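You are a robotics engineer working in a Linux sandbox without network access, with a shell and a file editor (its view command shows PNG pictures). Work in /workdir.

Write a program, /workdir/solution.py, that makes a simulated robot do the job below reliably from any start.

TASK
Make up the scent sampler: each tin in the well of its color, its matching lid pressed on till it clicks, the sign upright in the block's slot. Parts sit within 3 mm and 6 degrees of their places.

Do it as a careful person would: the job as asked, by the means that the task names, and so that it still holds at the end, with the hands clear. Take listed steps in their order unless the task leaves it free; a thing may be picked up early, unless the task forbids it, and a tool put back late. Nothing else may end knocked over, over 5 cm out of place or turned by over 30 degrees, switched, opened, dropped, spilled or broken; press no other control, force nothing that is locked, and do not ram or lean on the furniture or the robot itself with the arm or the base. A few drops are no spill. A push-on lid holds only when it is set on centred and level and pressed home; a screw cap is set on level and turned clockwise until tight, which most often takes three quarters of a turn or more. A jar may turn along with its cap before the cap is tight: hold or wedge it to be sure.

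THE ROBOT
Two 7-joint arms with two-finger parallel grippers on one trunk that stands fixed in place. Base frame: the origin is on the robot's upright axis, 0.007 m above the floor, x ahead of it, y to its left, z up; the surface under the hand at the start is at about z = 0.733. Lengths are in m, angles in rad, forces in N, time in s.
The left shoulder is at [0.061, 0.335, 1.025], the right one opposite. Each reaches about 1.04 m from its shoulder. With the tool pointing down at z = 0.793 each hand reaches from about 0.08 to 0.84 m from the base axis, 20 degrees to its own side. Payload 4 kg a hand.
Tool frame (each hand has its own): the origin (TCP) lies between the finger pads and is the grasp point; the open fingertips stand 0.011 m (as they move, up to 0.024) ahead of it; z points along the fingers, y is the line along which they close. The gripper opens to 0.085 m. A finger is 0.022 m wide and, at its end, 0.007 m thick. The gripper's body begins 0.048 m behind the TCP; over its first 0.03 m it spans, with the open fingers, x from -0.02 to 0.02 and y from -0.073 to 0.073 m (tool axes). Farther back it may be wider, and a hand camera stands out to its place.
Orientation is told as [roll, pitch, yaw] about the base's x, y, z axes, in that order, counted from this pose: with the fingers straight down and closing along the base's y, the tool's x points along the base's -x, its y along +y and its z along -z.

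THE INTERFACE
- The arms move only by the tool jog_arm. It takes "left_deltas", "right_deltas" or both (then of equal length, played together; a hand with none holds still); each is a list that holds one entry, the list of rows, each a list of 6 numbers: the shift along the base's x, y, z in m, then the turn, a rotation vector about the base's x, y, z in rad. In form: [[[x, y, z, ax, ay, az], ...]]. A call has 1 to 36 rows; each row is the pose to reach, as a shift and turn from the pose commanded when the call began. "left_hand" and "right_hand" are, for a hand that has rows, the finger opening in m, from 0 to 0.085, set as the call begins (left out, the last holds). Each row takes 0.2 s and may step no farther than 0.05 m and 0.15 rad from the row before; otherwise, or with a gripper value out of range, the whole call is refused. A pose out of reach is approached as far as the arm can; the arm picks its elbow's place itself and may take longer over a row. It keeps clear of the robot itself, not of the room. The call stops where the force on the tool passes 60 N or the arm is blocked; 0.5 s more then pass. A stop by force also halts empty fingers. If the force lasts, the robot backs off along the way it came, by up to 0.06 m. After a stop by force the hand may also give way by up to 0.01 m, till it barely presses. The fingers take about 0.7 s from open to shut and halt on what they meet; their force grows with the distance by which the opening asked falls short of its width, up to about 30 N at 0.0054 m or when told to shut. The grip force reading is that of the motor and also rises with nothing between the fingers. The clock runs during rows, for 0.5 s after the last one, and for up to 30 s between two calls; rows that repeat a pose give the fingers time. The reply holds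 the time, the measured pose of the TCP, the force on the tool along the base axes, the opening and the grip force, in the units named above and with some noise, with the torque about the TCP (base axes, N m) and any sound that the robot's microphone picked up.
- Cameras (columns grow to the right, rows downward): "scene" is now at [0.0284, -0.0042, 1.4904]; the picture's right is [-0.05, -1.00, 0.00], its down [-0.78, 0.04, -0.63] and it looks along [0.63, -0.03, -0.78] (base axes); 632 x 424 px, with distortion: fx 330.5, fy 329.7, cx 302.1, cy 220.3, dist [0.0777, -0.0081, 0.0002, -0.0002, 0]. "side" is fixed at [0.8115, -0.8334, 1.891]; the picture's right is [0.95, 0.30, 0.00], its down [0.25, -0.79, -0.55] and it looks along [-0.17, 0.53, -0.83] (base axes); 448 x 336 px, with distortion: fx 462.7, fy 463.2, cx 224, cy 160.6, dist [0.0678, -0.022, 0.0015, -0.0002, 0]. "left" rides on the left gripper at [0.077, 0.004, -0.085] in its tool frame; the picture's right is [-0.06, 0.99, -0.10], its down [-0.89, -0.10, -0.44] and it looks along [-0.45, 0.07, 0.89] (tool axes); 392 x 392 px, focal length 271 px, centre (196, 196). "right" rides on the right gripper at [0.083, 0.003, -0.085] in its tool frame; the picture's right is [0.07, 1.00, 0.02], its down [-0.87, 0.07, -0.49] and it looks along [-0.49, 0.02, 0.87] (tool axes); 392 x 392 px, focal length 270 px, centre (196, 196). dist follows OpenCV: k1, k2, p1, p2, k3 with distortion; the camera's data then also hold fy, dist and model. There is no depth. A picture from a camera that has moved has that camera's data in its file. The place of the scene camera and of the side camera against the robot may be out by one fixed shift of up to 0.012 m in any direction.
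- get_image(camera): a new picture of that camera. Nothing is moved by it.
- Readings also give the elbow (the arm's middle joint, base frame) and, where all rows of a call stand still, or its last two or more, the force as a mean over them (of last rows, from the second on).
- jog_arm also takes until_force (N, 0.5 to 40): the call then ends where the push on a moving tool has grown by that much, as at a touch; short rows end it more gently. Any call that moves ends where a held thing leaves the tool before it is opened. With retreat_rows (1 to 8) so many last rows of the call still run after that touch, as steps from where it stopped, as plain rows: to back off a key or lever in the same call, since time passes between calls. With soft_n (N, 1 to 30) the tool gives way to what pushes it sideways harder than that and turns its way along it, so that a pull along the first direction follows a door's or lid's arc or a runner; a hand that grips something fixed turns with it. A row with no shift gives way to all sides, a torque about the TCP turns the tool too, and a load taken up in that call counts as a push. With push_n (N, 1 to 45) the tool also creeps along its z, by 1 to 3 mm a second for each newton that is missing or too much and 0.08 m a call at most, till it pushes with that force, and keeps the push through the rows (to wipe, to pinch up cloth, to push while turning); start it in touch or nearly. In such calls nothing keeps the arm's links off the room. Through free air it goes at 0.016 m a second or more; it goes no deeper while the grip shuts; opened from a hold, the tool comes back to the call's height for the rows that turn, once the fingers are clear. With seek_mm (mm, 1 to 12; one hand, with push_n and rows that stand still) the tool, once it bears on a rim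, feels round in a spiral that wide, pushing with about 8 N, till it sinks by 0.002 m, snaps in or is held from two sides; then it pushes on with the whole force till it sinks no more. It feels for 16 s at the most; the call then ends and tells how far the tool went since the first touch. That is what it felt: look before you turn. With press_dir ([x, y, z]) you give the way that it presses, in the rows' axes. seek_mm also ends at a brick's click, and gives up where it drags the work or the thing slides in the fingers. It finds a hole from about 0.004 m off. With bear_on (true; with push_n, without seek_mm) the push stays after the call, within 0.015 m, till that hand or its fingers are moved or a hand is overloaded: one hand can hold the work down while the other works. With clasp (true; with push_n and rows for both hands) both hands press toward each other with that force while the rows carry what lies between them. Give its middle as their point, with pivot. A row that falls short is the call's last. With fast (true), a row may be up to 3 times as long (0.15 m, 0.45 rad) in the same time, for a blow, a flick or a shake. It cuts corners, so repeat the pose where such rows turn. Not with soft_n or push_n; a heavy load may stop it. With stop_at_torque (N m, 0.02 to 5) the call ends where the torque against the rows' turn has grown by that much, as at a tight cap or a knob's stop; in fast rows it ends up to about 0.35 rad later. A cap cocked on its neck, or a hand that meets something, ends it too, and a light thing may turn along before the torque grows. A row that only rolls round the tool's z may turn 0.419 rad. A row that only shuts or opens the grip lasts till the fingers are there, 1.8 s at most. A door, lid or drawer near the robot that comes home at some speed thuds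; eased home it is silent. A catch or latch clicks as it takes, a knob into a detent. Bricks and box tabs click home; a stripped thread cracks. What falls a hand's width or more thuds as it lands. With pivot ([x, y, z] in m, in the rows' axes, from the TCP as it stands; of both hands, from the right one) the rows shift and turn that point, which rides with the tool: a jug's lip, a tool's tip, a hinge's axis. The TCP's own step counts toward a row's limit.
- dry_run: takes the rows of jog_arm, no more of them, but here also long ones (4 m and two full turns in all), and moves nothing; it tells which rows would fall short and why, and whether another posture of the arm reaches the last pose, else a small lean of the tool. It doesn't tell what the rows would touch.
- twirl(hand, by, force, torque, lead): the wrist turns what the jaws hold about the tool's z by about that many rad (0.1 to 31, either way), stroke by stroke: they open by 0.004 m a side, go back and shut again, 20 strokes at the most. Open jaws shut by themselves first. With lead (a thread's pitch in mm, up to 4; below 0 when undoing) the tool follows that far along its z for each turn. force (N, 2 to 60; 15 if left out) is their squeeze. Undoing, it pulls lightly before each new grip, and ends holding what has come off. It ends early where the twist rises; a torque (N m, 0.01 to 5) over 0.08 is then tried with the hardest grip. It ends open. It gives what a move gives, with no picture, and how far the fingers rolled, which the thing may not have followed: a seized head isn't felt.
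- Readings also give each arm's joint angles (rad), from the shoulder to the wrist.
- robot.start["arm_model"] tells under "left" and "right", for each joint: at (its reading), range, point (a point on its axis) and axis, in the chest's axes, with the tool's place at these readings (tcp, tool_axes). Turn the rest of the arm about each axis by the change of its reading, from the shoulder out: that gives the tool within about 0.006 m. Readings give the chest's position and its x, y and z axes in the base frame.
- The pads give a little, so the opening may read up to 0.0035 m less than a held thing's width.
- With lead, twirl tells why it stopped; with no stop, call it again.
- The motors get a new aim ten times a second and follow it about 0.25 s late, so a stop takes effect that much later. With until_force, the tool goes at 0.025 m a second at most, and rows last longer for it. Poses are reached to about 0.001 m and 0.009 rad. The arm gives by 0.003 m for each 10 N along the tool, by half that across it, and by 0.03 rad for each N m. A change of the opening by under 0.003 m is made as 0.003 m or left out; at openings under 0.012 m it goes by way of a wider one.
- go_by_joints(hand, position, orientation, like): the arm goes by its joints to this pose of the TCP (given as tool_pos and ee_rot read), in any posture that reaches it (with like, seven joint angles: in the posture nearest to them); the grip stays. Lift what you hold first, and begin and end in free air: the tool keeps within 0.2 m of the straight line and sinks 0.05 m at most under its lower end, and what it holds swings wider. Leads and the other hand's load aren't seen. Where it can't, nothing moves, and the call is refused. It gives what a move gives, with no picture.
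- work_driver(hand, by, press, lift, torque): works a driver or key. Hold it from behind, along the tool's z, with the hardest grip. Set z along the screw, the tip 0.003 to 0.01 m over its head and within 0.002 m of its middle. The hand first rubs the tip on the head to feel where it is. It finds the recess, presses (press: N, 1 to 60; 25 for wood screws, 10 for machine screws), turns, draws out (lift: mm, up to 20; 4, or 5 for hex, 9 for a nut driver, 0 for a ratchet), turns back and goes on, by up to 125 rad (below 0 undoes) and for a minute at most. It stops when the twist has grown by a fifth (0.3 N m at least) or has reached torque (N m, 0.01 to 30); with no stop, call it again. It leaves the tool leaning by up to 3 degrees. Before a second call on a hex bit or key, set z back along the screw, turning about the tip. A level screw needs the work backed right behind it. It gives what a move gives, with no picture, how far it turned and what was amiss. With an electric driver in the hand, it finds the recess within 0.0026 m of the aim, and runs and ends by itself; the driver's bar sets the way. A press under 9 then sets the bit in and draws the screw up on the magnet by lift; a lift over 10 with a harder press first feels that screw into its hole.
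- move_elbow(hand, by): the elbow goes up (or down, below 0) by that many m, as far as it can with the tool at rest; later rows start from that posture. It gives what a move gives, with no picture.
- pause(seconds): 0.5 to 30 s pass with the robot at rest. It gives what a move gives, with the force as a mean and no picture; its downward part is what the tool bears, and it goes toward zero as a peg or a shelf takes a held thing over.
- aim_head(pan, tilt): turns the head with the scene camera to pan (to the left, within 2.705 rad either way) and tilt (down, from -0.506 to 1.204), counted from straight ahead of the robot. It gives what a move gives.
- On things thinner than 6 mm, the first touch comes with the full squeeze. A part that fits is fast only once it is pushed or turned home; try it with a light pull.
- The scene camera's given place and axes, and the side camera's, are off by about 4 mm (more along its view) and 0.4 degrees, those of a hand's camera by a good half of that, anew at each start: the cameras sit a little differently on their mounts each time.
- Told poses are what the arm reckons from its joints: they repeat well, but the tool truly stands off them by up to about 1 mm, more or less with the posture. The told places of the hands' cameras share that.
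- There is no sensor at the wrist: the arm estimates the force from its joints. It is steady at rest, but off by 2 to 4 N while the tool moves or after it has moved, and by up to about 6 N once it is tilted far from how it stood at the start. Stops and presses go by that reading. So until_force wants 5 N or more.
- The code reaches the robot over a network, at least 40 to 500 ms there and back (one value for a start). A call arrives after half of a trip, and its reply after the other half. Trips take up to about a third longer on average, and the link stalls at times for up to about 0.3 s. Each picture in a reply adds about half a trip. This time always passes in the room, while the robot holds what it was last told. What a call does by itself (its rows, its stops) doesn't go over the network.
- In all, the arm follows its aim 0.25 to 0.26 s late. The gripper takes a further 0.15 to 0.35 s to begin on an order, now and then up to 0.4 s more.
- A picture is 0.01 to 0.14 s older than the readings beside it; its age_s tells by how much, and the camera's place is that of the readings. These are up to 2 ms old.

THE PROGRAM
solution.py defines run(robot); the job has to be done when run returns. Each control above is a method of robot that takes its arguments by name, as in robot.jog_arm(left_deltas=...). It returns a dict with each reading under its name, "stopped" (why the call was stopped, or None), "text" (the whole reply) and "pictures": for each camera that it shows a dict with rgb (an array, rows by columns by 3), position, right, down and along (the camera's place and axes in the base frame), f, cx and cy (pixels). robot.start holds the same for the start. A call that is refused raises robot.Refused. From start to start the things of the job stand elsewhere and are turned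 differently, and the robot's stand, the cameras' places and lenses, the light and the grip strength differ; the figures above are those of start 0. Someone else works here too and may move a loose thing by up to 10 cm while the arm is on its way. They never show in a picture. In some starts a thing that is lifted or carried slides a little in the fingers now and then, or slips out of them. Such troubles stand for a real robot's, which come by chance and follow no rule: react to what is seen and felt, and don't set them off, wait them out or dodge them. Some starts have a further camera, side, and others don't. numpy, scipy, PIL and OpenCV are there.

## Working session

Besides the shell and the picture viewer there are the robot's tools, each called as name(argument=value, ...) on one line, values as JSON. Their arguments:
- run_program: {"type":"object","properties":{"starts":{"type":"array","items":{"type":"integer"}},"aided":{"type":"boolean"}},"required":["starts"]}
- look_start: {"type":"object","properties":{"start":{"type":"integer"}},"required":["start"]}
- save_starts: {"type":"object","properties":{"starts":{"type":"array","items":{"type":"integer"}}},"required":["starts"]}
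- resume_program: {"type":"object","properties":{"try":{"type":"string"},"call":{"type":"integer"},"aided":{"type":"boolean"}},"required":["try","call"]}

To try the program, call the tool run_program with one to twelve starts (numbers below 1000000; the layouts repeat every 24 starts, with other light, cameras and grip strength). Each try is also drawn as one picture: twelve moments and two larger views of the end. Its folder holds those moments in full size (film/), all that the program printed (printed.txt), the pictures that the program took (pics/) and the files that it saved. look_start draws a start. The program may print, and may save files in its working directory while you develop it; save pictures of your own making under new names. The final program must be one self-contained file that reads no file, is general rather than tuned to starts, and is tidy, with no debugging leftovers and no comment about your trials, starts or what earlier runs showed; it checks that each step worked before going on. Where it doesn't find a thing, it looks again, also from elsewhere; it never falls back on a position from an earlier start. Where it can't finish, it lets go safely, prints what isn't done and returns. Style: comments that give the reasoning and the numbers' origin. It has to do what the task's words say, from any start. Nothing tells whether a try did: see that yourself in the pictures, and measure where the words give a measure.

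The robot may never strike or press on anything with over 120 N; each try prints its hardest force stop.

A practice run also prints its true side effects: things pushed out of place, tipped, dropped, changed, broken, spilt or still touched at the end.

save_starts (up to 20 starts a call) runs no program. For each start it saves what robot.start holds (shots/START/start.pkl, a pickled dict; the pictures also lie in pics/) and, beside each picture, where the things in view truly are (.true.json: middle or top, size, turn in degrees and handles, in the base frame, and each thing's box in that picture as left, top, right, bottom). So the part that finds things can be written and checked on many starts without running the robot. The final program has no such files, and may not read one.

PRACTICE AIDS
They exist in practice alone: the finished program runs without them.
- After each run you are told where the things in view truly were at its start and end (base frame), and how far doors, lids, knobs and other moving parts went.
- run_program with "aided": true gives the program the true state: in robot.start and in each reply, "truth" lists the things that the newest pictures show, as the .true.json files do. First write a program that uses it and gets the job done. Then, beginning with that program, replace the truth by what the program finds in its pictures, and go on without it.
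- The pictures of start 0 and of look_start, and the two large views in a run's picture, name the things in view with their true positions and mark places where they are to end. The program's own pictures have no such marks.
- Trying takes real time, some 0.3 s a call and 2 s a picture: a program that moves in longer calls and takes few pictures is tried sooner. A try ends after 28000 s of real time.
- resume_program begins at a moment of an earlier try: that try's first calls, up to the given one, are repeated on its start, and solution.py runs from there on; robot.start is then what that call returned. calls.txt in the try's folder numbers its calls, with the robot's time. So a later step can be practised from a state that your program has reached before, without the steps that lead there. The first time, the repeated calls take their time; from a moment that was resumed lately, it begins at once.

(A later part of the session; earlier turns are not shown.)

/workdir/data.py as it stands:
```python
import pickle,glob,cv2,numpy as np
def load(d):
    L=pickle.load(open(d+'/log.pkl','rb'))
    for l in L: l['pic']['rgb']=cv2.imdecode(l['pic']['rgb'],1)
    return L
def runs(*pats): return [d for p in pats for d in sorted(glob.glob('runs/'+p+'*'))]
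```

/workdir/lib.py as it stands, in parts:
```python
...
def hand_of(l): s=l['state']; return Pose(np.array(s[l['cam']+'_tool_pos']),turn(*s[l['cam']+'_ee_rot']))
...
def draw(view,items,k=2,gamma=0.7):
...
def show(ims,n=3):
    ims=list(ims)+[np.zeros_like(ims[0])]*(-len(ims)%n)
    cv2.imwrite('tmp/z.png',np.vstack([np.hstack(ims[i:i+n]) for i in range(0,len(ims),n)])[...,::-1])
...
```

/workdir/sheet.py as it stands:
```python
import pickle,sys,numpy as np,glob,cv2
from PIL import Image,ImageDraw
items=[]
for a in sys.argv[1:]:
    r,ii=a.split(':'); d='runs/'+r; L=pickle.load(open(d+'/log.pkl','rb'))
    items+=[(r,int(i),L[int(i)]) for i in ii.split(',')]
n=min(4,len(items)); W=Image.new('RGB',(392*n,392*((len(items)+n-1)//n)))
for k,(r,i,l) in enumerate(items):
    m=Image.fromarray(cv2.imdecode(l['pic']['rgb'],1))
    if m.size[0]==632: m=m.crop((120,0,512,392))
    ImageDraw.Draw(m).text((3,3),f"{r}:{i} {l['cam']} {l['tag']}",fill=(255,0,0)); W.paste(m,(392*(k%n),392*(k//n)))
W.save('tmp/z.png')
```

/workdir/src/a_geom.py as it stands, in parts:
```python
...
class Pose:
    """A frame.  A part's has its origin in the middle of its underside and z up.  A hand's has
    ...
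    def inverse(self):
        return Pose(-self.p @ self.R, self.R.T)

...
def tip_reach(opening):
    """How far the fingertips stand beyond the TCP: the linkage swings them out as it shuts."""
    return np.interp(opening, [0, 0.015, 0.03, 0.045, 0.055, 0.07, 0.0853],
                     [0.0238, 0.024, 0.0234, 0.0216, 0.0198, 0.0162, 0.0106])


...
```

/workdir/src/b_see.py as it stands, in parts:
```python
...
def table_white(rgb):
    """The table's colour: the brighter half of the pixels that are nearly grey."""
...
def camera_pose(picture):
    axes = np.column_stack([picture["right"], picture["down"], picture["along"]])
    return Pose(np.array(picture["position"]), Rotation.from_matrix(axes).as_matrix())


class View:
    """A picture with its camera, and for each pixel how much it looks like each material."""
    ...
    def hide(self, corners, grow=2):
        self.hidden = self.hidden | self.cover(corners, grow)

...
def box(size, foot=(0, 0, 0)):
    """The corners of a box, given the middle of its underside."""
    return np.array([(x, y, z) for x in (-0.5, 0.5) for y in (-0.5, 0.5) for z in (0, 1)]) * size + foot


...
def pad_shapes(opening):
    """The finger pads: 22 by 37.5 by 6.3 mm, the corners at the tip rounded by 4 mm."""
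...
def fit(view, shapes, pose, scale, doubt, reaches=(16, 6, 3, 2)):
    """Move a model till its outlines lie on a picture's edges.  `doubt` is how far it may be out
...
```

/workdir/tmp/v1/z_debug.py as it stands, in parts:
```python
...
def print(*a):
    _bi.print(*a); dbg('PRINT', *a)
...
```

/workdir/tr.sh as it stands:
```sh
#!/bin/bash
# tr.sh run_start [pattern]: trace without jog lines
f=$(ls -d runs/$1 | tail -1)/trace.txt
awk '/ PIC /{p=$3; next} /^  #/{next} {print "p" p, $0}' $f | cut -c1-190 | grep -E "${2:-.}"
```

```bash
cd /workdir && ls runs/011_start0 && ./tr.sh 011_start0 | tail -42; echo; ./tr.sh 011_start26 | head -70
```

```text
calls.txt
film
film.png
log.pkl
pics
printed.txt
solution.py
trace.txt
p39 LOCATE fallen 0.538
p39 SITS the pink lid True [-0.2, 0.279, 2.203] 0.0 ERR [0.0, 0.3, -0.1] tilt 0
p39 PRESSED the pink lid 0.758 True
p39 PLAN the blue lid right 0.47 [0.0, -0.0, -135.0] [0.0, -0.0, -134.0] True
p40 LOCATE unmoved 0.692
p40 SEEN the blue lid [-1.246, -0.121, -0.0] 0.0 ERR [0.6, 0.9, -0.1] tilt 0
p40 PLAN the blue lid right 0.42 [0.0, -0.0, -135.0] [0.0, -0.0, -134.0] True
p41 LOCATE unmoved 0.679
p41 SEEN the blue lid [0.138, 0.007, 0.0] 0.0 ERR [0.7, 0.9, -0.1] tilt 0
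p42 HELD the blue lid [0.482, 0.002, 0.253] 0.653 ERR [-0.2, 0.6, -1.5] tilt 0
p42 BLOCK [0.087, 0.197, -0.226] -0.681 0.991
p42 PLAY [0.472, 0.102, -0.14] 0.744 ERR [-0.0, -0.0, -0.6] tilt 0
p42 SEAT the blue lid [0.471, -0.037, 2.156]
p43 BLOCK [-0.043, 0.06, 0.338] 1.14 0.983
p43 LOCATE unmoved 0.667
p43 SITS the blue lid True [-0.472, 1.197, 2.175] 0.0 ERR [-0.2, 1.4, -0.0] tilt 0
p43 PRESSED the blue lid 0.746 True
p43 PLAN the sign right 2.64 [8.0, 10.0, -95.0] [0.0, 10.0, -89.0] True
p44 SIGN 0.808 0.875
p44 REST [0.834, -0.185, 0.733] -1.712 0.855
p44 SEEN the sign [4.855, -1.27, 0.0] 0.0 ERR [-0.1, 0.7, -0.5] tilt 0
p44 PLAN the sign right 2.7 [8.0, 10.0, -97.0] [0.0, 10.0, -89.0] True
p45 SIGN 0.815 0.583
p45 REST [0.835, -0.185, 0.733] -1.712 0.763
p45 SEEN the sign [0.525, 0.215, 0.0] 0.0 ERR [0.4, 0.9, -0.5] tilt 0
p46 SIGN 0.765 0.625
p46 HELD the sign [0.807, -0.15, 0.0] 1 ERR [-0.3, 0.4, -2.0] tilt 0
p46 BLOCK [0.042, 0.251, -0.093] 0.617 1.0
p46 SEAT the sign [0.11, -0.373, -1.822]
p47 BLOCK [0.391, -0.161, 0.011] -0.754 0.992
p48 SIGN 0.899 0.667
p48 SIGN 0.911 0.708
p48 SITS the sign True [0.308, 3.14, -4.319] 0.257 ERR [1.9, 0.3, -5.0] tilt 2
p48 PRINT Trouble: the sign doesn't sit right
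p48 PLAN the sign right 0.5 [0.0, -0.0, -89.0] [0.0, -0.0, -89.0] True
p49 BLOCK [-0.4, -0.297, -0.261] 0.602 0.968
p50 BLOCK [-0.009, 0.054, -0.091] -0.473 0.976
p51 SIGN 1.0 0.667
p51 SIGN 0.992 0.667
p51 SITS the sign True [0.029, 0.214, 1.234] 0.317 ERR [-0.5, 0.3, 0.2] tilt 0
p51 PRINT The sampler is made up.
p51 CPU 25.018

p FIND the block
p0 SEARCH block [0.454, -0.019, 0.74] 0.175 0.999
p0 SEARCH leaflet [0.805, -0.1, 0.74] -1.501 0.956
p0 SEARCH rest [0.703, -0.112, 0.74] -1.92 1.0
p1 PADS right [-1.204, 0.857, -2.522] 0.931
p1 TABLE 0.733
p2 SEARCH block [0.462, -0.035, 0.733] 0.14 0.967
p2 MEASURE [0.458, -0.034, 0.733] 0.155 1.058 1.0 ['purple', 'green', 'yellow', 'pink', 'blue'] [0.454, -0.021, 0.74] 1.049
p2 SEARCH block [0.445, -0.034, 0.733] 0.175 0.995
p2 SEARCH leaflet [0.814, -0.115, 0.733] -1.501 0.956
p2 SEARCH rest [0.706, -0.127, 0.733] -1.885 1.0
p2 PLAN the purple tin left 0.68 [0.0, -0.0, 180.0] [0.0, -0.0, 174.0] True
p3 PADS left [1.688, -1.791, 2.737] 0.568
p4 PADS left [1.75, -1.77, 2.655] 0.575
p5 PADS left [1.773, -1.739, 2.629] 0.575
p6 LOCATE unmoved 0.406
p6 LOCATE moved 0.418
p6 LOCATE fallen 0.757
p6 SEEN the purple tin [3.23, 1.312, 4.183] 0.528 ERR [4.8, 2.4, 4.4] tilt 0
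p6 PLAN the purple tin left 0.4 [-0.0, 1.0, 180.0] [0.0, -0.0, 174.0] True
p7 LOCATE unmoved 0.458
p7 LOCATE moved 0.458
p7 LOCATE fallen 0.763
p7 SEEN the purple tin [-1.145, 0.544, -0.046] 0.328 ERR [3.7, 3.0, 4.4] tilt 0
p7 PRINT Trouble: the purple tin is not in the fingers
p7 PLAN the purple tin left 0.89 [-0.0, 0.0, -180.0] [0.0, -0.0, 174.0] True
p8 LOCATE unmoved 0.38
p8 LOCATE moved 0.64
p8 SEEN the purple tin [-91.107, 25.226, -4.136] 0.0 ERR [-0.3, 3.2, 0.2] tilt 0
p8 PLAN the purple tin left 0.94 [0.0, -0.0, 180.0] [0.0, -0.0, 174.0] True
p9 LOCATE unmoved 0.414
p9 LOCATE moved 0.414
p9 LOCATE fallen 0.737
p9 SEEN the purple tin [4.036, -0.204, 3.886] 0.225 ERR [3.7, 2.9, 4.1] tilt 0
p9 PLAN the purple tin left 0.93 [-0.0, -0.0, 180.0] [0.0, -0.0, 174.0] True
p10 LOCATE unmoved 0.451
p10 LOCATE moved 0.468
p10 LOCATE fallen 0.777
p10 SEEN the purple tin [0.621, -0.208, 0.131] 0.352 ERR [4.3, 2.7, 4.3] tilt 0
p11 HELD the purple tin [0.977, -1.941, 0.072] 0.854 ERR [4.4, 2.0, 3.7] tilt 0
p11 BLOCK [0.0, 0.0, 0.0] 0.0 0.0
p12 HELD the purple tin [0.018, -0.003, -0.019] 0.869 ERR [4.4, 2.1, 3.6] tilt 0
p12 BLOCK [0.0, 0.0, 0.0] 0.0 0.0
p12 FIND the block
p13 SEARCH block [0.462, -0.042, 0.733] 0.244 0.752
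p13 PRINT Trouble: the block is nowhere to be seen
p13 PLAN the purple tin right 1.7 [-0.0, 5.0, -135.0] [0.0, 5.0, 99.0] True
p14 LOCATE unmoved 0.799
p14 SEEN the purple tin [-2.416, -3.691, -4.032] 0.0 ERR [0.7, -1.0, 0.2] tilt 0
p14 PLAN the purple tin right 1.25 [0.0, 5.0, -135.0] [0.0, 5.0, 99.0] True
p15 LOCATE unmoved 0.829
p15 SEEN the purple tin [-0.802, 0.637, 0.0] 0.0 ERR [-0.1, -0.4, 0.2] tilt 0
p16 HELD the purple tin [-0.132, -0.141, 0.757] 0.73 ERR [0.0, -0.3, 1.0] tilt 1
p16 BLOCK [-1.203, -1.449, 1.265] -0.22 1.0
p16 SEAT the purple tin [0.329, 0.269, -1.017]
p17 BLOCK [0.041, -0.132, -0.168] -0.437 1.0
p17 LOCATE unmoved 0.862
p17 SITS the purple tin True [0.64, 0.049, -0.508] 0.0 ERR [0.3, -0.4, 0.6] tilt 0
p17 PLAN the green tin left 1.35 [0.0, 5.0, 180.0] [0.0, 5.0, -171.0] True
p18 LOCATE unmoved 0.44
p18 LOCATE moved 0.441
p18 LOCATE fallen 0.789
p18 SEEN the green tin [4.393, 1.082, 4.88] 0.456 ERR [4.3, 1.6, 5.1] tilt 0
p18 PLAN the green tin left 1.15 [0.0, 5.0, 180.0] [0.0, 5.0, -171.0] True
p19 LOCATE unmoved 0.513
p19 LOCATE moved 0.515
p19 LOCATE fallen 0.748
p19 SEEN the green tin [-1.524, 0.884, -1.244] 0.161 ERR [2.9, 2.4, 3.9] tilt 0
p20 HELD the green tin [-0.874, -1.95, 1.125] 0.817 ERR [3.5, 3.4, 5.2] tilt 0
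p20 BLOCK [3.689, 3.605, 2.787] 4.375 0.988
```

```bash
cd /workdir && ./tr.sh 011_start26 | tail -40; for s in 7 13; do echo; ./tr.sh 011_start$s | tail -22; done
```

```text
p56 SIGN 0.728 1.0
p56 HELD the sign [0.335, -0.278, 0.0] 1 ERR [-0.8, 0.5, -0.6] tilt 0
p56 BLOCK [-0.691, 0.234, 0.606] -1.259 0.993
p56 SEAT the sign [-0.104, 0.093, 9.34]
p57 SIGN 0.722 0.625
p57 HELD the sign [0.431, 0.016, 0.0] 1 ERR [-0.8, -0.1, -0.4] tilt 1
p57 BLOCK [0.139, -0.772, -0.093] -0.349 0.994
p57 SEAT the sign [-0.282, 0.382, 9.633]
p58 SIGN 0.756 0.667
p58 HELD the sign [0.16, 0.005, 0.0] 1 ERR [-1.7, -0.0, -0.2] tilt 1
p58 BLOCK [0.695, 0.565, 0.357] -0.504 0.987
p58 SEAT the sign [0.029, 0.466, 9.376]
p59 SIGN 0.744 0.625
p59 HELD the sign [0.178, -0.006, 0.0] 1 ERR [-1.2, -0.1, -0.5] tilt 1
p59 BLOCK [-0.36, 0.136, 0.338] -0.111 0.98
p59 SEAT the sign [-0.164, 0.544, 9.038]
p60 SIGN 0.706 0.75
p60 HELD the sign [0.463, 0.032, 0.0] 1 ERR [-2.6, -0.3, -0.4] tilt 1
p60 BLOCK [-0.329, -0.107, -0.499] 0.547 0.987
p60 SEAT the sign [0.34, 0.419, 7.937]
p61 BLOCK [0.171, -0.489, -0.322] -0.007 0.993
p62 SIGN 0.932 0.542
p62 SIGN 0.832 0.25
p62 SITS the sign True [0.067, -0.59, 5.36] 6.138 ERR [-7.6, -1.2, -1.2] tilt 6
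p62 PRINT Trouble: the sign doesn't sit right
p62 PLAN the sign left 0.32 [0.0, -0.0, -171.0] [0.0, -0.0, -171.0] True
p63 BLOCK [3.482, 1.729, 0.798] 4.131 0.891
p64 BLOCK [0.494, 0.421, 0.554] 0.263 0.955
p65 SIGN 0.73 0.542
p65 SIGN 0.799 0.5
p65 SITS the sign True [0.265, 0.001, -0.065] 5.273 ERR [4.1, 2.1, 1.8] tilt 6
p65 PRINT Trouble: the sign doesn't sit right
p65 PLAN the sign left 0.5 [0.0, -0.0, -171.0] [0.0, -0.0, -171.0] True
p66 BLOCK [-0.199, 0.214, -0.104] -0.012 0.905
p67 BLOCK [-0.374, -0.367, 0.142] 0.395 0.925
p68 SIGN 0.795 0.5
p68 SIGN 0.834 0.5
p68 SITS the sign True [-1.123, 1.778, 2.316] 0.624 ERR [3.2, 3.7, 4.4] tilt 0
p68 PRINT The sampler is made up.
p68 CPU 50.894

p45 BLOCK [-0.349, -0.193, -0.158] 0.788 0.976
p45 LOCATE unmoved 0.578
p45 SITS the blue lid True [-0.623, 0.972, 1.897] 0.0 ERR [0.5, 1.5, 0.2] tilt 0
p45 PRESSED the blue lid 0.957 True
p45 PLAN the sign right 4.49 [11.0, 20.0, -78.0] [1.0, 20.0, -81.0] True
p46 SIGN 0.803 0.667
p46 REST [0.817, -0.157, 0.738] -1.449 0.736
p46 SEEN the sign [0.387, -3.209, 0.0] 0.0 ERR [0.4, 0.8, 0.3] tilt 0
p46 PLAN the sign right 4.34 [10.0, 20.0, -80.0] [1.0, 20.0, -81.0] True
p47 SIGN 0.803 0.708
p47 REST [0.818, -0.157, 0.738] -1.449 0.718
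p47 SEEN the sign [0.168, -0.025, 0.0] 0.0 ERR [0.6, 0.8, 0.3] tilt 0
p48 SIGN 0.723 0.667
p48 HELD the sign [-0.803, -0.237, 0.0] 1 ERR [0.2, 0.9, -2.6] tilt 1
p48 BLOCK [0.275, -0.156, -0.477] 0.05 0.885
p48 SEAT the sign [0.485, -0.311, -1.945]
p49 BLOCK [-0.131, -0.118, 0.2] 0.018 0.943
p50 SIGN 0.987 0.833
p50 SIGN 0.968 0.75
p50 SITS the sign True [1.107, 0.09, 2.139] 0.098 ERR [0.3, 0.3, 3.0] tilt 0
p50 PRINT The sampler is made up.
p50 CPU 23.367

p43 BLOCK [0.184, 0.164, 0.043] 0.773 0.977
p43 LOCATE unmoved 0.726
p43 SITS the blue lid True [-1.253, 0.038, 2.112] 0.0 ERR [0.8, 0.4, 0.3] tilt 0
p43 PRESSED the blue lid 0.565 True
p43 PLAN the sign right 0.26 [0.0, -0.0, -66.0] [0.0, -0.0, -90.0] True
p44 SIGN 0.937 0.708
p44 REST [0.766, -0.288, 0.746] -1.001 0.971
p44 SEEN the sign [-0.655, 1.162, 0.0] 0.0 ERR [0.3, -0.8, -0.2] tilt 0
p44 PLAN the sign right 0.17 [0.0, -0.0, -57.0] [0.0, -0.0, -90.0] True
p45 SIGN 0.965 0.667
p45 REST [0.766, -0.289, 0.746] -1.0 0.983
p45 SEEN the sign [-0.079, -0.267, 0.0] 0.0 ERR [0.3, -1.1, -0.2] tilt 0
p46 SIGN 0.78 0.625
p46 HELD the sign [-0.2, -0.243, 0.0] 1 ERR [0.1, 0.1, -0.9] tilt 0
p46 BLOCK [-0.233, -1.322, -0.482] -2.321 0.992
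p46 SEAT the sign [0.92, -0.035, -0.898]
p47 BLOCK [0.776, 0.355, 0.746] 0.569 0.99
p48 SIGN 1.0 0.833
p48 SIGN 1.0 0.833
p48 SITS the sign True [0.557, -0.401, -0.068] 0.409 ERR [0.1, -0.3, -0.1] tilt 0
p48 PRINT The sampler is made up.
p48 CPU 20.735
```

```bash
cd /workdir && grep -h PADS runs/011*/trace.txt runs/010*/trace.txt runs/009*/trace.txt; cat ds.py lib.py t_pad.py; python3 sheet.py 011_start26:1,3,4,6
```

```text
PADS right [-0.862, 0.144, -0.918] 0.984
PADS left [-0.053, 1.705, -1.158] 1.0
PADS right [-0.41, 1.696, -5.989] 0.954
PADS left [-2.12, 1.424, -0.108] 0.972
PADS right [-1.204, 0.857, -2.522] 0.931
PADS left [1.688, -1.791, 2.737] 0.568
PADS left [1.75, -1.77, 2.655] 0.575
PADS left [1.773, -1.739, 2.629] 0.575
PADS right [-1.552, -0.917, 0.736] 1.0
PADS left [-2.722, 0.42, 1.254] 0.961
PADS right [-1.22, 0.85, -2.522] 0.958
PADS left [1.542, -1.902, 2.939] 0.583
PADS left [1.749, -1.775, 2.654] 0.575
PADS left [1.73, -1.784, 2.674] 0.583
PADS left [1.541, -1.897, 2.938] 0.583
PADS left [1.593, -1.888, 2.855] 0.569
PADS left [1.505, -1.943, 2.968] 0.577
PADS left [1.602, -1.883, 2.845] 0.569
PADS left [1.5, -1.918, 2.974] 0.577
PADS left [1.521, -1.94, 2.948] 0.577
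PADS left [1.494, -1.932, 2.984] 0.577
PADS left [1.513, -1.914, 2.958] 0.569
PADS left [1.566, -1.901, 2.883] 0.569
PADS left [1.576, -1.894, 2.868] 0.569
PADS left [1.555, -1.903, 2.914] 0.569
PADS left [1.488, -1.936, 2.997] 0.577
PADS left [1.544, -1.912, 2.913] 0.569
PADS left [1.63, -1.858, 2.799] 0.569
PADS left [1.55, -1.919, 2.913] 0.577
PADS left [1.521, -1.914, 2.953] 0.577
PADS left [1.649, -1.834, 2.782] 0.569
PADS right [-2.034, 0.183, -0.16] 0.95
PADS left [-1.152, 0.244, 2.952] 0.892
PADS right [0.417, -1.252, -1.446] 1.0
PADS left [-3.155, 0.922, 2.593] 1.0
PADS left [0.713, -2.772, -0.142] 0.475
PADS right [-1.457, -0.783, -0.095] 0.825
PADS left [0.951, -0.052, -2.711] 0.8
PADS left [1.044, 1.857, -3.721] 0.974
PADS right [0.119, -0.233, -2.5] 0.765
PADS right [-1.817, -2.075, -1.629] 0.958
PADS left [-0.204, 2.509, -0.62] 0.875
PADS right [-0.375, -0.885, -0.418] 0.987
PADS left [-0.643, 0.553, -3.603] 0.971
PADS right [-0.737, 0.175, -0.973] 0.828
PADS left [-0.043, 1.707, -1.171] 0.985
PADS right [-2.813, -1.976, 5.638] 0.84
PADS left [0.056, -1.502, 1.212] 0.941
PADS right [-0.461, 1.666, -5.97] 0.77
PADS left [-2.108, 1.431, -0.119] 0.972
PADS right [-1.55, -0.919, 0.754] 1.0
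PADS left [-2.742, 0.436, 1.29] 0.948
# dataset helper: per run, calibrated hands and truth-based bench
from lib import *
import re,os
NAME=lambda p:{'tin': f'{p.colour} tin candle', 'lid': f'{p.colour} tin lid', 'sign': 'sampler sign'}[p.kind]
class FakeHand(Hand):
    def __init__(s,side): s.side=side; s.mount=None
def pictures(d):
    L=load(d); H={}
    pads={}
    for ln in open(d+'/trace.txt'):
        if ln.startswith('PADS') and float(ln.split()[-1])>0.6: pads[ln.split()[1]]=np.array(eval(re.search(r'\[.*\]',ln).group()))/1e3
    for i,l in enumerate(L):
        c=l['cam']
        if c=='scene' or c not in pads: continue
        h=H.setdefault(c,FakeHand(c)); h.reply=l['state']
        if 'calibrate' in l['tag']:
            rel=[hand_of(m).inverse()@camera_pose(m['pic']) for m in L if m['cam']==c]
            h.bracket=Pose(np.median([r.p for r in rel],0),Rotation.from_matrix([r.R for r in rel]).mean().as_matrix())
            h.mount=Pose(-pads[c])@h.bracket; h.white=table_white(l['pic']['rgb']); continue
        pose=camera_pose(l['pic'])@h.bracket.inverse()
        yield i,l,h,pose,(lambda l=l,h=h,pose=pose: View(l['pic'],pose@h.mount,h.white))
def bench_of(l):
    T=l['T']; b=Bench(); blk=T['sampler block']; b.scale=max(blk['size'][:2])/BLOCK[0]; b.things[THE_BLOCK]=true_pose(blk); b.table=b.things[THE_BLOCK].p[2]
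    b.wells=list(COLOURS); b.measured=True
    for k in RADIUS:
        for c in COLOURS:
            p=Thing(k,c)
            if NAME(p) in T:
                b.things[p]=true_pose(T[NAME(p)])
                if np.linalg.norm(b.things[p].p-b.seat(p).p)<0.0035: b.done.add(p)
    return b
from data import *
for f in ('a_geom','b_see','b_find','c_hand','d_bench','e_plan','f_job'): exec(open(f'src/{f}.py').read())
np.set_printoptions(precision=2,suppress=True,linewidth=200)
def hand_of(l): s=l['state']; return Pose(np.array(s[l['cam']+'_tool_pos']),turn(*s[l['cam']+'_ee_rot']))
def true_pose(t): return Pose(np.r_[t['centre'][:2],t['foot_top_z'][0]],turn(yaw=np.radians(t['yaw'])))
def draw(view,items,k=2,gamma=0.7):
    im=cv2.resize((255*(view.picture['rgb']/255.)**gamma).astype(np.uint8),None,fx=k,fy=k,interpolation=cv2.INTER_CUBIC)
    for shapes,pose,scale in items:
        P,N,sh,m,_=scan_model(view,shapes,pose,scale,2)
        if not len(P): continue
        f,o=best_edges(sh,m,2)
        for u,ff,oo in zip(view.project(pose(P*scale)),f,o):
            cv2.circle(im,tuple(np.round((u+0.5)*k-0.5).astype(int).tolist()),1,(0,255,0) if ff and abs(oo)<1.2 else (255,0,0),-1)
    return im
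def show(ims,n=3):
    ims=list(ims)+[np.zeros_like(ims[0])]*(-len(ims)%n)
    cv2.imwrite('tmp/z.png',np.vstack([np.hstack(ims[i:i+n]) for i in range(0,len(ims),n)])[...,::-1])
def dbg(*a): pass
from lib import *
R=pickle.load(open('tmp/bundle.pkl','rb')); A={-1:[],1:[]}; F={-1:[],1:[]}; tins=[]; lids=[]
st=0.0001
X,Z=np.meshgrid(np.arange(-0.018,0.018,st),np.arange(-0.008,0.042,st))
for (d,cam),(mp,mR,x) in R.items():
    if abs(x[8])>0.0003: continue
    L=load(d); ls=[l for l in L if l['cam']==cam]; w=table_white(ls[1]['pic']['rgb']); M=Pose(mp,mR); C=Pose(x[:3],turn(*x[3:6]))
    l=ls[1]; v=View(l['pic'],M@C,w); wd=l['state'][cam+'_width']
    for s in(-1,1):
        q=v.project(np.stack([X,X*0+s*wd/2,Z-tip_reach(wd)],-1)).astype(np.float32); A[s].append(cv2.remap(v.rgb,q[...,0],q[...,1],cv2.INTER_CUBIC))
        q=v.project(np.stack([X*0-0.011,X+s*wd/2,Z-tip_reach(wd)],-1)).astype(np.float32); F[s].append(cv2.remap(v.rgb,q[...,0],q[...,1],cv2.INTER_CUBIC))
ims=[]
for D in(A,F):
  for s in(-1,1):
    a=(255*np.clip(np.median(D[s],0),0,1)**0.6).astype(np.uint8)
    for xx in ((-0.011,0.011) if D is A else (0,s*0.007)): a[::4,int(round((xx+0.018)/st))]=(255,0,0)
    a[80,::4]=(255,0,0); ims.append(a)
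    g=np.array(D[s]).mean(3)
    def edge(p): dd=np.abs(np.diff(ndimage.gaussian_filter1d(p,3,axis=1),axis=1)); return dd.argmax(1)+0.5
    if D is A: 
        for nm,e in (('tip x-5',edge(g[:,:200,125:135].mean(2))*0.1-8),('tip x+5',edge(g[:,:200,225:235].mean(2))*0.1-8),('far z8',edge(g[:,155:165,200:].mean(1))*0.1+2),('far z22',edge(g[:,295:305,200:].mean(1))*0.1+2)): print(s,nm,np.percentile(e,[15,50,85]))
    else: print(s,'front tip',np.percentile(edge(g[:,:200,180+s*35-5:180+s*35+5].mean(2))*0.1-8,[15,50,85]))
show(ims,4)
```

View /workdir/tmp/z.png

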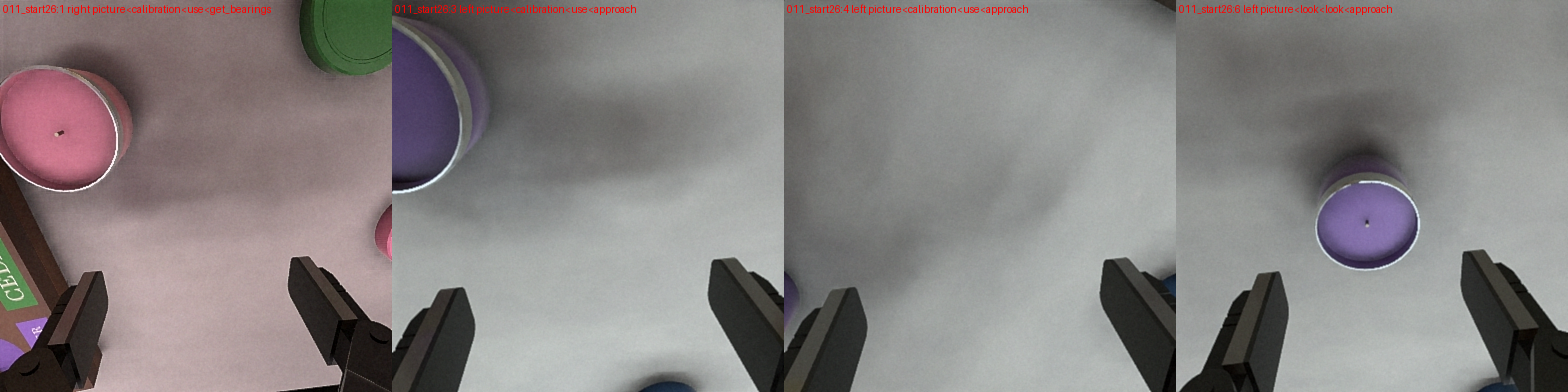

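```bash
cd /workdir && cat data.py && cat > t_p2.py <<'E'
from lib import *
import sys
ims=[]
for r,i in (('011_start26',3),('011_start26',1),('011_start0',1)):
    L=load('runs/'+r); l=L[i]; c=l['cam']
    rel=[hand_of(m).inverse()@camera_pose(m['pic']) for m in L if m['cam']==c]
    br=Pose(np.median([r.p for r in rel],0),Rotation.from_matrix([r.R for r in rel]).mean().as_matrix())
    width=l['state'][c+'_width']; print({k:v for k,v in l['pic'].items() if k!='rgb'}, br.p, width)
    view=View(l['pic'],br,table_white(l['pic']['rgb']))
    for side in (-1, 1):
        view.hide(box((0.024, 0.03, 0.05), (0, side * (width / 2 + 0.021), 0.003 - tip_reach(width))))
        view.hide(box((0.03, 0.04, 0.03), (0, side * (width / 2 + 0.015), 0.034 - tip_reach(width))))
    for doubt,reach in (((0.003,0.003,0.003,0,0,0,0),(16,6,3,2)),((0.004,0.004,0.004,0,0,0,0),(24,8,3,2)),((0.003,0.003,0.003,0.005,0.005,0.005,0),(24,8,3,2))):
        pads,_,share=fit(view,pad_shapes(width),Pose(np.zeros(3)),1,doubt,reach)
        print(r,pads.p*1e3,pads.angles*1e3,share)
        if i==3: ims.append(draw(view,[(pad_shapes(width),pads,1)],3)[700:])
show(ims,1)
E
OMP_NUM_THREADS=1 python3 t_p2.py
```

```text
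import pickle,glob,cv2,numpy as np
def load(d):
    L=pickle.load(open(d+'/log.pkl','rb'))
    for l in L: l['pic']['rgb']=cv2.imdecode(l['pic']['rgb'],1)
    return L
def runs(*pats): return [d for p in pats for d in sorted(glob.glob('runs/'+p+'*'))]
{'position': array([0.6 , 0.19, 0.87]), 'right': array([-0.08, -0.99,  0.07]), 'down': array([-0.9 ,  0.1 ,  0.42]), 'along': array([-0.43, -0.04, -0.9 ]), 'f': 308.7, 'cx': 196.0, 'cy': 196.0, 'age_s': 0.134} [-0.08 -0.01  0.08] 0.0852
011_start26 [ 1.51 -1.71  2.51] [ 0. -0.  0.] 0.5753424657534246
011_start26 [ 1.27 -1.84  2.78] [ 0. -0.  0.] 0.5753424657534246
011_start26 [ 1.6  -1.64  2.31] [ 1.33  0.3  -0.46] 0.5675675675675675
{'position': array([ 0.48, -0.2 ,  0.88]), 'right': array([-0.04, -1.  ,  0.07]), 'down': array([-0.92,  0.06,  0.38]), 'along': array([-0.39, -0.05, -0.92]), 'f': 261.9, 'cx': 196.0, 'cy': 196.0, 'age_s': 0.118} [-0.08 -0.    0.08] 0.0852
011_start26 [-0.89  0.71 -2.32] [ 0. -0.  0.] 0.9285714285714286
011_start26 [-0.89  0.71 -2.33] [ 0. -0.  0.] 0.9285714285714286
011_start26 [-0.89  0.73 -2.31] [-0.79 -0.32 -0.61] 0.927536231884058
{'position': array([ 0.48, -0.2 ,  0.88]), 'right': array([ 0.07, -1.  , -0.02]), 'down': array([-0.87, -0.07,  0.5 ]), 'along': array([-0.5 , -0.02, -0.87]), 'f': 270.2, 'cx': 196.0, 'cy': 196.0, 'age_s': 0.13} [-0.08  0.    0.08] 0.0853
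011_start0 [-0.91  0.12 -0.95] [ 0. -0.  0.] 0.984375
011_start0 [-0.91  0.11 -0.95] [ 0. -0.  0.] 0.984375
011_start0 [-0.89  0.13 -0.97] [ 1.33 -0.47 -1.09] 0.984375
```

View /workdir/tmp/z.png

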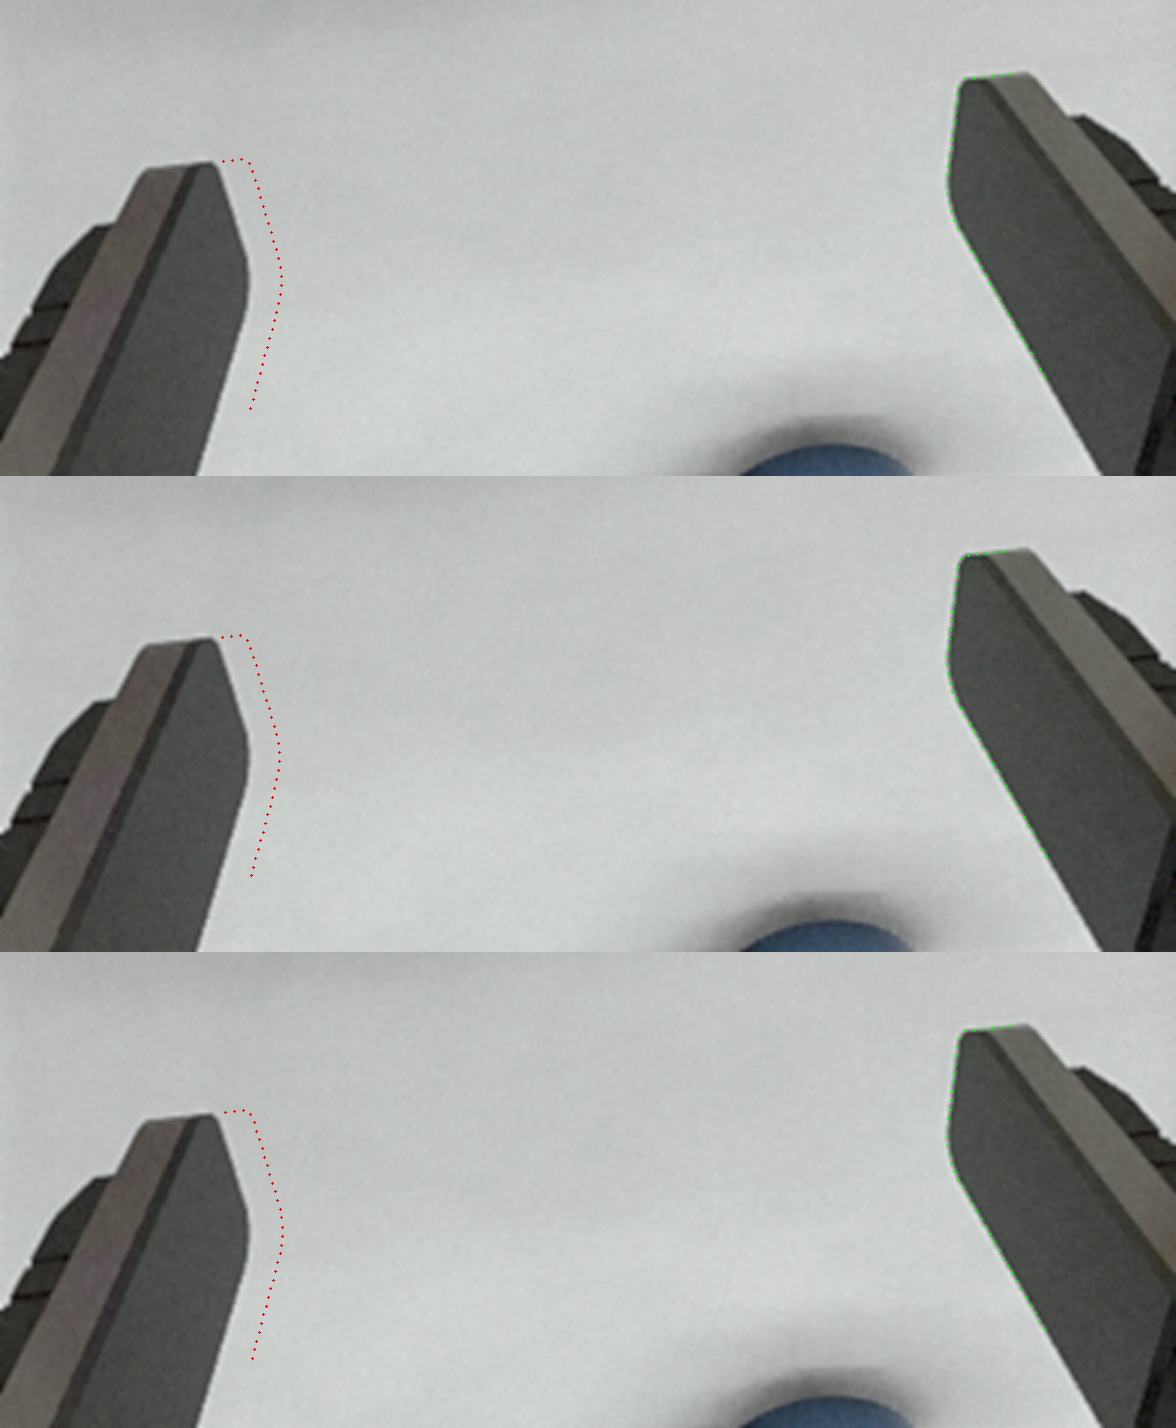

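```bash
cd /workdir && awk '/PLAN the sign/{f=1} f' runs/011_start26/trace.txt | cut -c1-220 | head -75; python3 sheet.py 011_start26:55,56,60,61,62,64,65,68
```

```text
PLAN the sign right 0.1 [0.0, -0.0, 72.0] [0.0, -0.0, -171.0] True
  #255 r 456.2 11 {'right_hand': 0.06} [0.7063, -0.1272, 0.8773] [-0.002, 0.0, 1.256] F [1.3, 0.5, -2.0] w 0.06 0.0 j [0.4, 0.7, -2.0]
  #256 PIC 54 right picture<look<look<approach
SIGN 0.869 0.667
REST [0.71, -0.13, 0.733] 1.309 0.981
SEEN the sign [3.882, -2.006, 0.0] 0.0 ERR [-0.1, -0.0, -0.4] tilt 0
PLAN the sign right 0.1 [0.0, -0.0, 75.0] [0.0, -0.0, -171.0] True
  #257 r 457.2 1 {'right_hand': 0.06} [0.7097, -0.1291, 0.8771] [-0.002, 0.0, 1.316] F [1.0, 0.6, -2.2] w 0.06 0.0 j [0.4, 0.7, -2.0]
  #258 PIC 55 right picture<look<look<approach
SIGN 0.992 0.75
REST [0.71, -0.129, 0.733] 1.308 0.974
SEEN the sign [0.052, 0.107, 0.0] 0.0 ERR [-0.1, 0.1, -0.4] tilt 0
  #259 r 460.1 11 {'until_force': 8} [0.7096, -0.1288, 0.8228] [-0.002, 0.0, 1.316] F [-1.9, 2.1, -2.0] w 0.06 0.0 j [0.4, 0.7, -2.0]
  #260 r 461.9 1 {'right_hand': 0.0} [0.7097, -0.1289, 0.823] [-0.002, 0.0, 1.316] F [-1.8, 2.0, -2.0] w 0.003 32.5 j [0.4, 0.7, -2.0]
  #261 r 463.6 6  [0.7103, -0.1296, 0.8585] [-0.002, -0.002, 1.316] F [0.0, -0.9, -3.2] w 0.003 32.9 j [0.4, 0.7, -2.0]
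  #262 r 464.5 1  [0.7099, -0.13, 0.8904] [0.0, 0.002, 1.316] F [0.0, 0.2, -2.5] w 0.003 33.1 j [0.4, 0.6, -2.0]
  #263 r 468.2 15  [0.4505, 0.0112, 0.8921] [0.0, 0.0, -2.988] F [0.7, -1.1, -2.4] w 0.003 32.8 j [-0.0, 1.5, -0.6]
  #264 r 469.1 1  [0.4502, 0.0109, 0.8644] [0.0, 0.0, -2.988] F [-1.3, 2.1, -2.7] w 0.003 33.0 j [-0.0, 1.5, -0.6]
  #265 PIC 56 right picture<look<sight_seat<seat
SIGN 0.728 1.0
HELD the sign [0.335, -0.278, 0.0] 1 ERR [-0.8, 0.5, -0.6] tilt 0
BLOCK [-0.691, 0.234, 0.606] -1.259 0.993
  #266 r 470.1 1  [0.4502, 0.01, 0.8568] [0.0, 0.0, -2.981] F [-0.7, 2.9, -1.3] w 0.003 33.1 j [-0.0, 1.5, -0.6]
  #267 r 473.7 22 {'until_force': 10} [0.4499, 0.0106, 0.8422] [0.002, 0.0, -2.981] F [-0.4, 2.4, -0.1] w 0.003 33.4 j [-0.0, 1.5, -0.6] stopped in row 15 (right hand): touch
SEAT the sign [-0.104, 0.093, 9.34]
  #268 r 474.4 1  [0.4495, 0.0103, 0.8578] [0.002, 0.002, -2.981] F [-2.6, 0.9, -1.7] w 0.003 32.5 j [-0.0, 1.5, -0.6]
  #269 r 475.2 1  [0.4501, 0.011, 0.8645] [0.002, 0.002, -2.981] F [1.3, 1.4, -2.5] w 0.003 32.9 j [-0.0, 1.5, -0.6]
  #270 PIC 57 right picture<look<sight_seat<seat
SIGN 0.722 0.625
HELD the sign [0.431, 0.016, 0.0] 1 ERR [-0.8, -0.1, -0.4] tilt 1
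BLOCK [0.139, -0.772, -0.093] -0.349 0.994
  #271 r 476.1 1  [0.4502, 0.0098, 0.8576] [0.002, 0.002, -2.981] F [-2.0, 1.0, -1.7] w 0.003 32.7 j [-0.0, 1.5, -0.6]
  #272 r 479.7 22 {'until_force': 10} [0.4503, 0.0102, 0.8424] [0.002, 0.002, -2.981] F [-0.3, 0.6, -0.1] w 0.003 32.8 j [-0.0, 1.5, -0.6] stopped in row 15 (right hand): touch
SEAT the sign [-0.282, 0.382, 9.633]
  #273 r 480.5 1  [0.4508, 0.0097, 0.8571] [0.0, 0.004, -2.979] F [-0.6, 1.6, -2.5] w 0.003 32.5 j [-0.0, 1.5, -0.6]
  #274 r 481.2 1  [0.4504, 0.0099, 0.8643] [0.0, 0.004, -2.979] F [-0.4, 0.2, -0.9] w 0.003 32.7 j [-0.0, 1.5, -0.6]
  #275 PIC 58 right picture<look<sight_seat<seat
SIGN 0.756 0.667
HELD the sign [0.16, 0.005, 0.0] 1 ERR [-1.7, -0.0, -0.2] tilt 1
BLOCK [0.695, 0.565, 0.357] -0.504 0.987
  #276 r 482.2 1  [0.4506, 0.01, 0.8577] [0.0, 0.004, -2.979] F [2.5, -0.6, -1.9] w 0.003 32.5 j [-0.0, 1.5, -0.6]
  #277 r 485.8 22 {'until_force': 10} [0.4503, 0.0107, 0.8425] [0.002, 0.002, -2.981] F [-1.5, 2.1, 0.0] w 0.003 32.6 j [-0.0, 1.5, -0.6] stopped in row 15 (right hand): touch
SEAT the sign [0.029, 0.466, 9.376]
  #278 r 486.5 1  [0.4507, 0.0102, 0.8573] [0.002, 0.002, -2.979] F [-0.2, 1.4, -1.6] w 0.003 32.9 j [-0.0, 1.5, -0.6]
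  #279 r 487.3 1  [0.4512, 0.0103, 0.8649] [0.002, 0.002, -2.979] F [1.3, 0.8, -1.0] w 0.003 32.9 j [-0.0, 1.5, -0.6]
  #280 PIC 59 right picture<look<sight_seat<seat
SIGN 0.744 0.625
HELD the sign [0.178, -0.006, 0.0] 1 ERR [-1.2, -0.1, -0.5] tilt 1
BLOCK [-0.36, 0.136, 0.338] -0.111 0.98
  #281 r 488.2 1  [0.4526, 0.0106, 0.8575] [0.002, 0.002, -2.979] F [0.7, -0.7, -1.9] w 0.003 33.0 j [-0.0, 1.5, -0.6]
  #282 r 491.9 22 {'until_force': 10} [0.4523, 0.0113, 0.8425] [0.002, 0.005, -2.979] F [1.0, 2.0, -2.5] w 0.003 33.4 j [-0.0, 1.5, -0.6] stopped in row 16 (right hand): touch
SEAT the sign [-0.164, 0.544, 9.038]
  #283 r 492.7 1  [0.4526, 0.0103, 0.8569] [0.0, -0.005, -2.981] F [-0.1, 1.6, -1.5] w 0.003 32.6 j [-0.0, 1.5, -0.6]
  #284 r 493.4 1  [0.4515, 0.0115, 0.8654] [0.0, -0.004, -2.979] F [-1.4, 1.3, -0.3] w 0.003 33.2 j [-0.0, 1.5, -0.6]
  #285 PIC 60 right picture<look<sight_seat<seat
SIGN 0.706 0.75
HELD the sign [0.463, 0.032, 0.0] 1 ERR [-2.6, -0.3, -0.4] tilt 1
BLOCK [-0.329, -0.107, -0.499] 0.547 0.987
  #286 r 494.4 1  [0.4515, 0.0089, 0.8573] [0.0, -0.003, -2.981] F [-1.7, 1.2, -0.8] w 0.003 32.7 j [-0.0, 1.5, -0.6]
  #287 r 498.2 22 {'until_force': 10} [0.4519, 0.0098, 0.8409] [-0.003, 0.005, -2.981] F [0.8, 1.6, -0.1] w 0.003 32.8 j [-0.0, 1.5, -0.6] stopped in row 16 (right hand): touch
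SEAT the sign [0.34, 0.419, 7.937]
  #288 r 500.9 9 {'until_force': 16} [0.4512, 0.0098, 0.837] [0.002, 0.004, -2.979] F [1.0, 0.2, 0.2] w 0.003 32.3 j [-0.0, 1.5, -0.6] stopped in row 9 (right hand): touch
  #289 r 502.6 1 {'right_hand': 0.0072} [0.4513, 0.0096, 0.8366] [0.0, 0.0, -2.981] F [1.2, 0.9, -0.1] w 0.008 0.0 j [-0.0, 1.5, -0.6]
  #290 r 504.1 1 {'right_hand': 0.06} [0.4513, 0.0096, 0.8367] [0.0, 0.0, -2.981] F [1.2, 0.9, -0.1] w 0.06 0.1 j [-0.0, 1.5, -0.6]
  #291 r 505.5 4  [0.4515, 0.0096, 0.8816] [0.0, 0.0, -2.981] F [-1.1, 1.8, -3.0] w 0.06 0.0 j [-0.0, 1.5, -0.6]
  #292 PIC 61 right picture<look<look<inspect
BLOCK [0.171, -0.489, -0.322] -0.007 0.993
  #293 r 506.4 1  [0.4548, -0.0116, 0.8819] [-0.002, -0.002, -2.979] F [-0.2, 1.5, -0.8] w 0.06 0.2 j [-0.0, 1.5, -0.5]
  #294 PIC 62 right picture<look<look<see_sign
SIGN 0.932 0.542
SIGN 0.832 0.25
SITS the sign True [0.067, -0.59, 5.36] 6.138 ERR [-7.6, -1.2, -1.2] tilt 6
PRINT Trouble: the sign doesn't sit right
PLAN the sign left 0.32 [0.0, -0.0, -171.0] [0.0, -0.0, -171.0] True
  #295 r 511.6 18  [0.3205, -0.6796, 0.9524] [0.005, -0.002, 3.138] F [-0.5, 1.3, -1.9] w 0.06 0.0 j [0.1, 1.7, 1.0]
```

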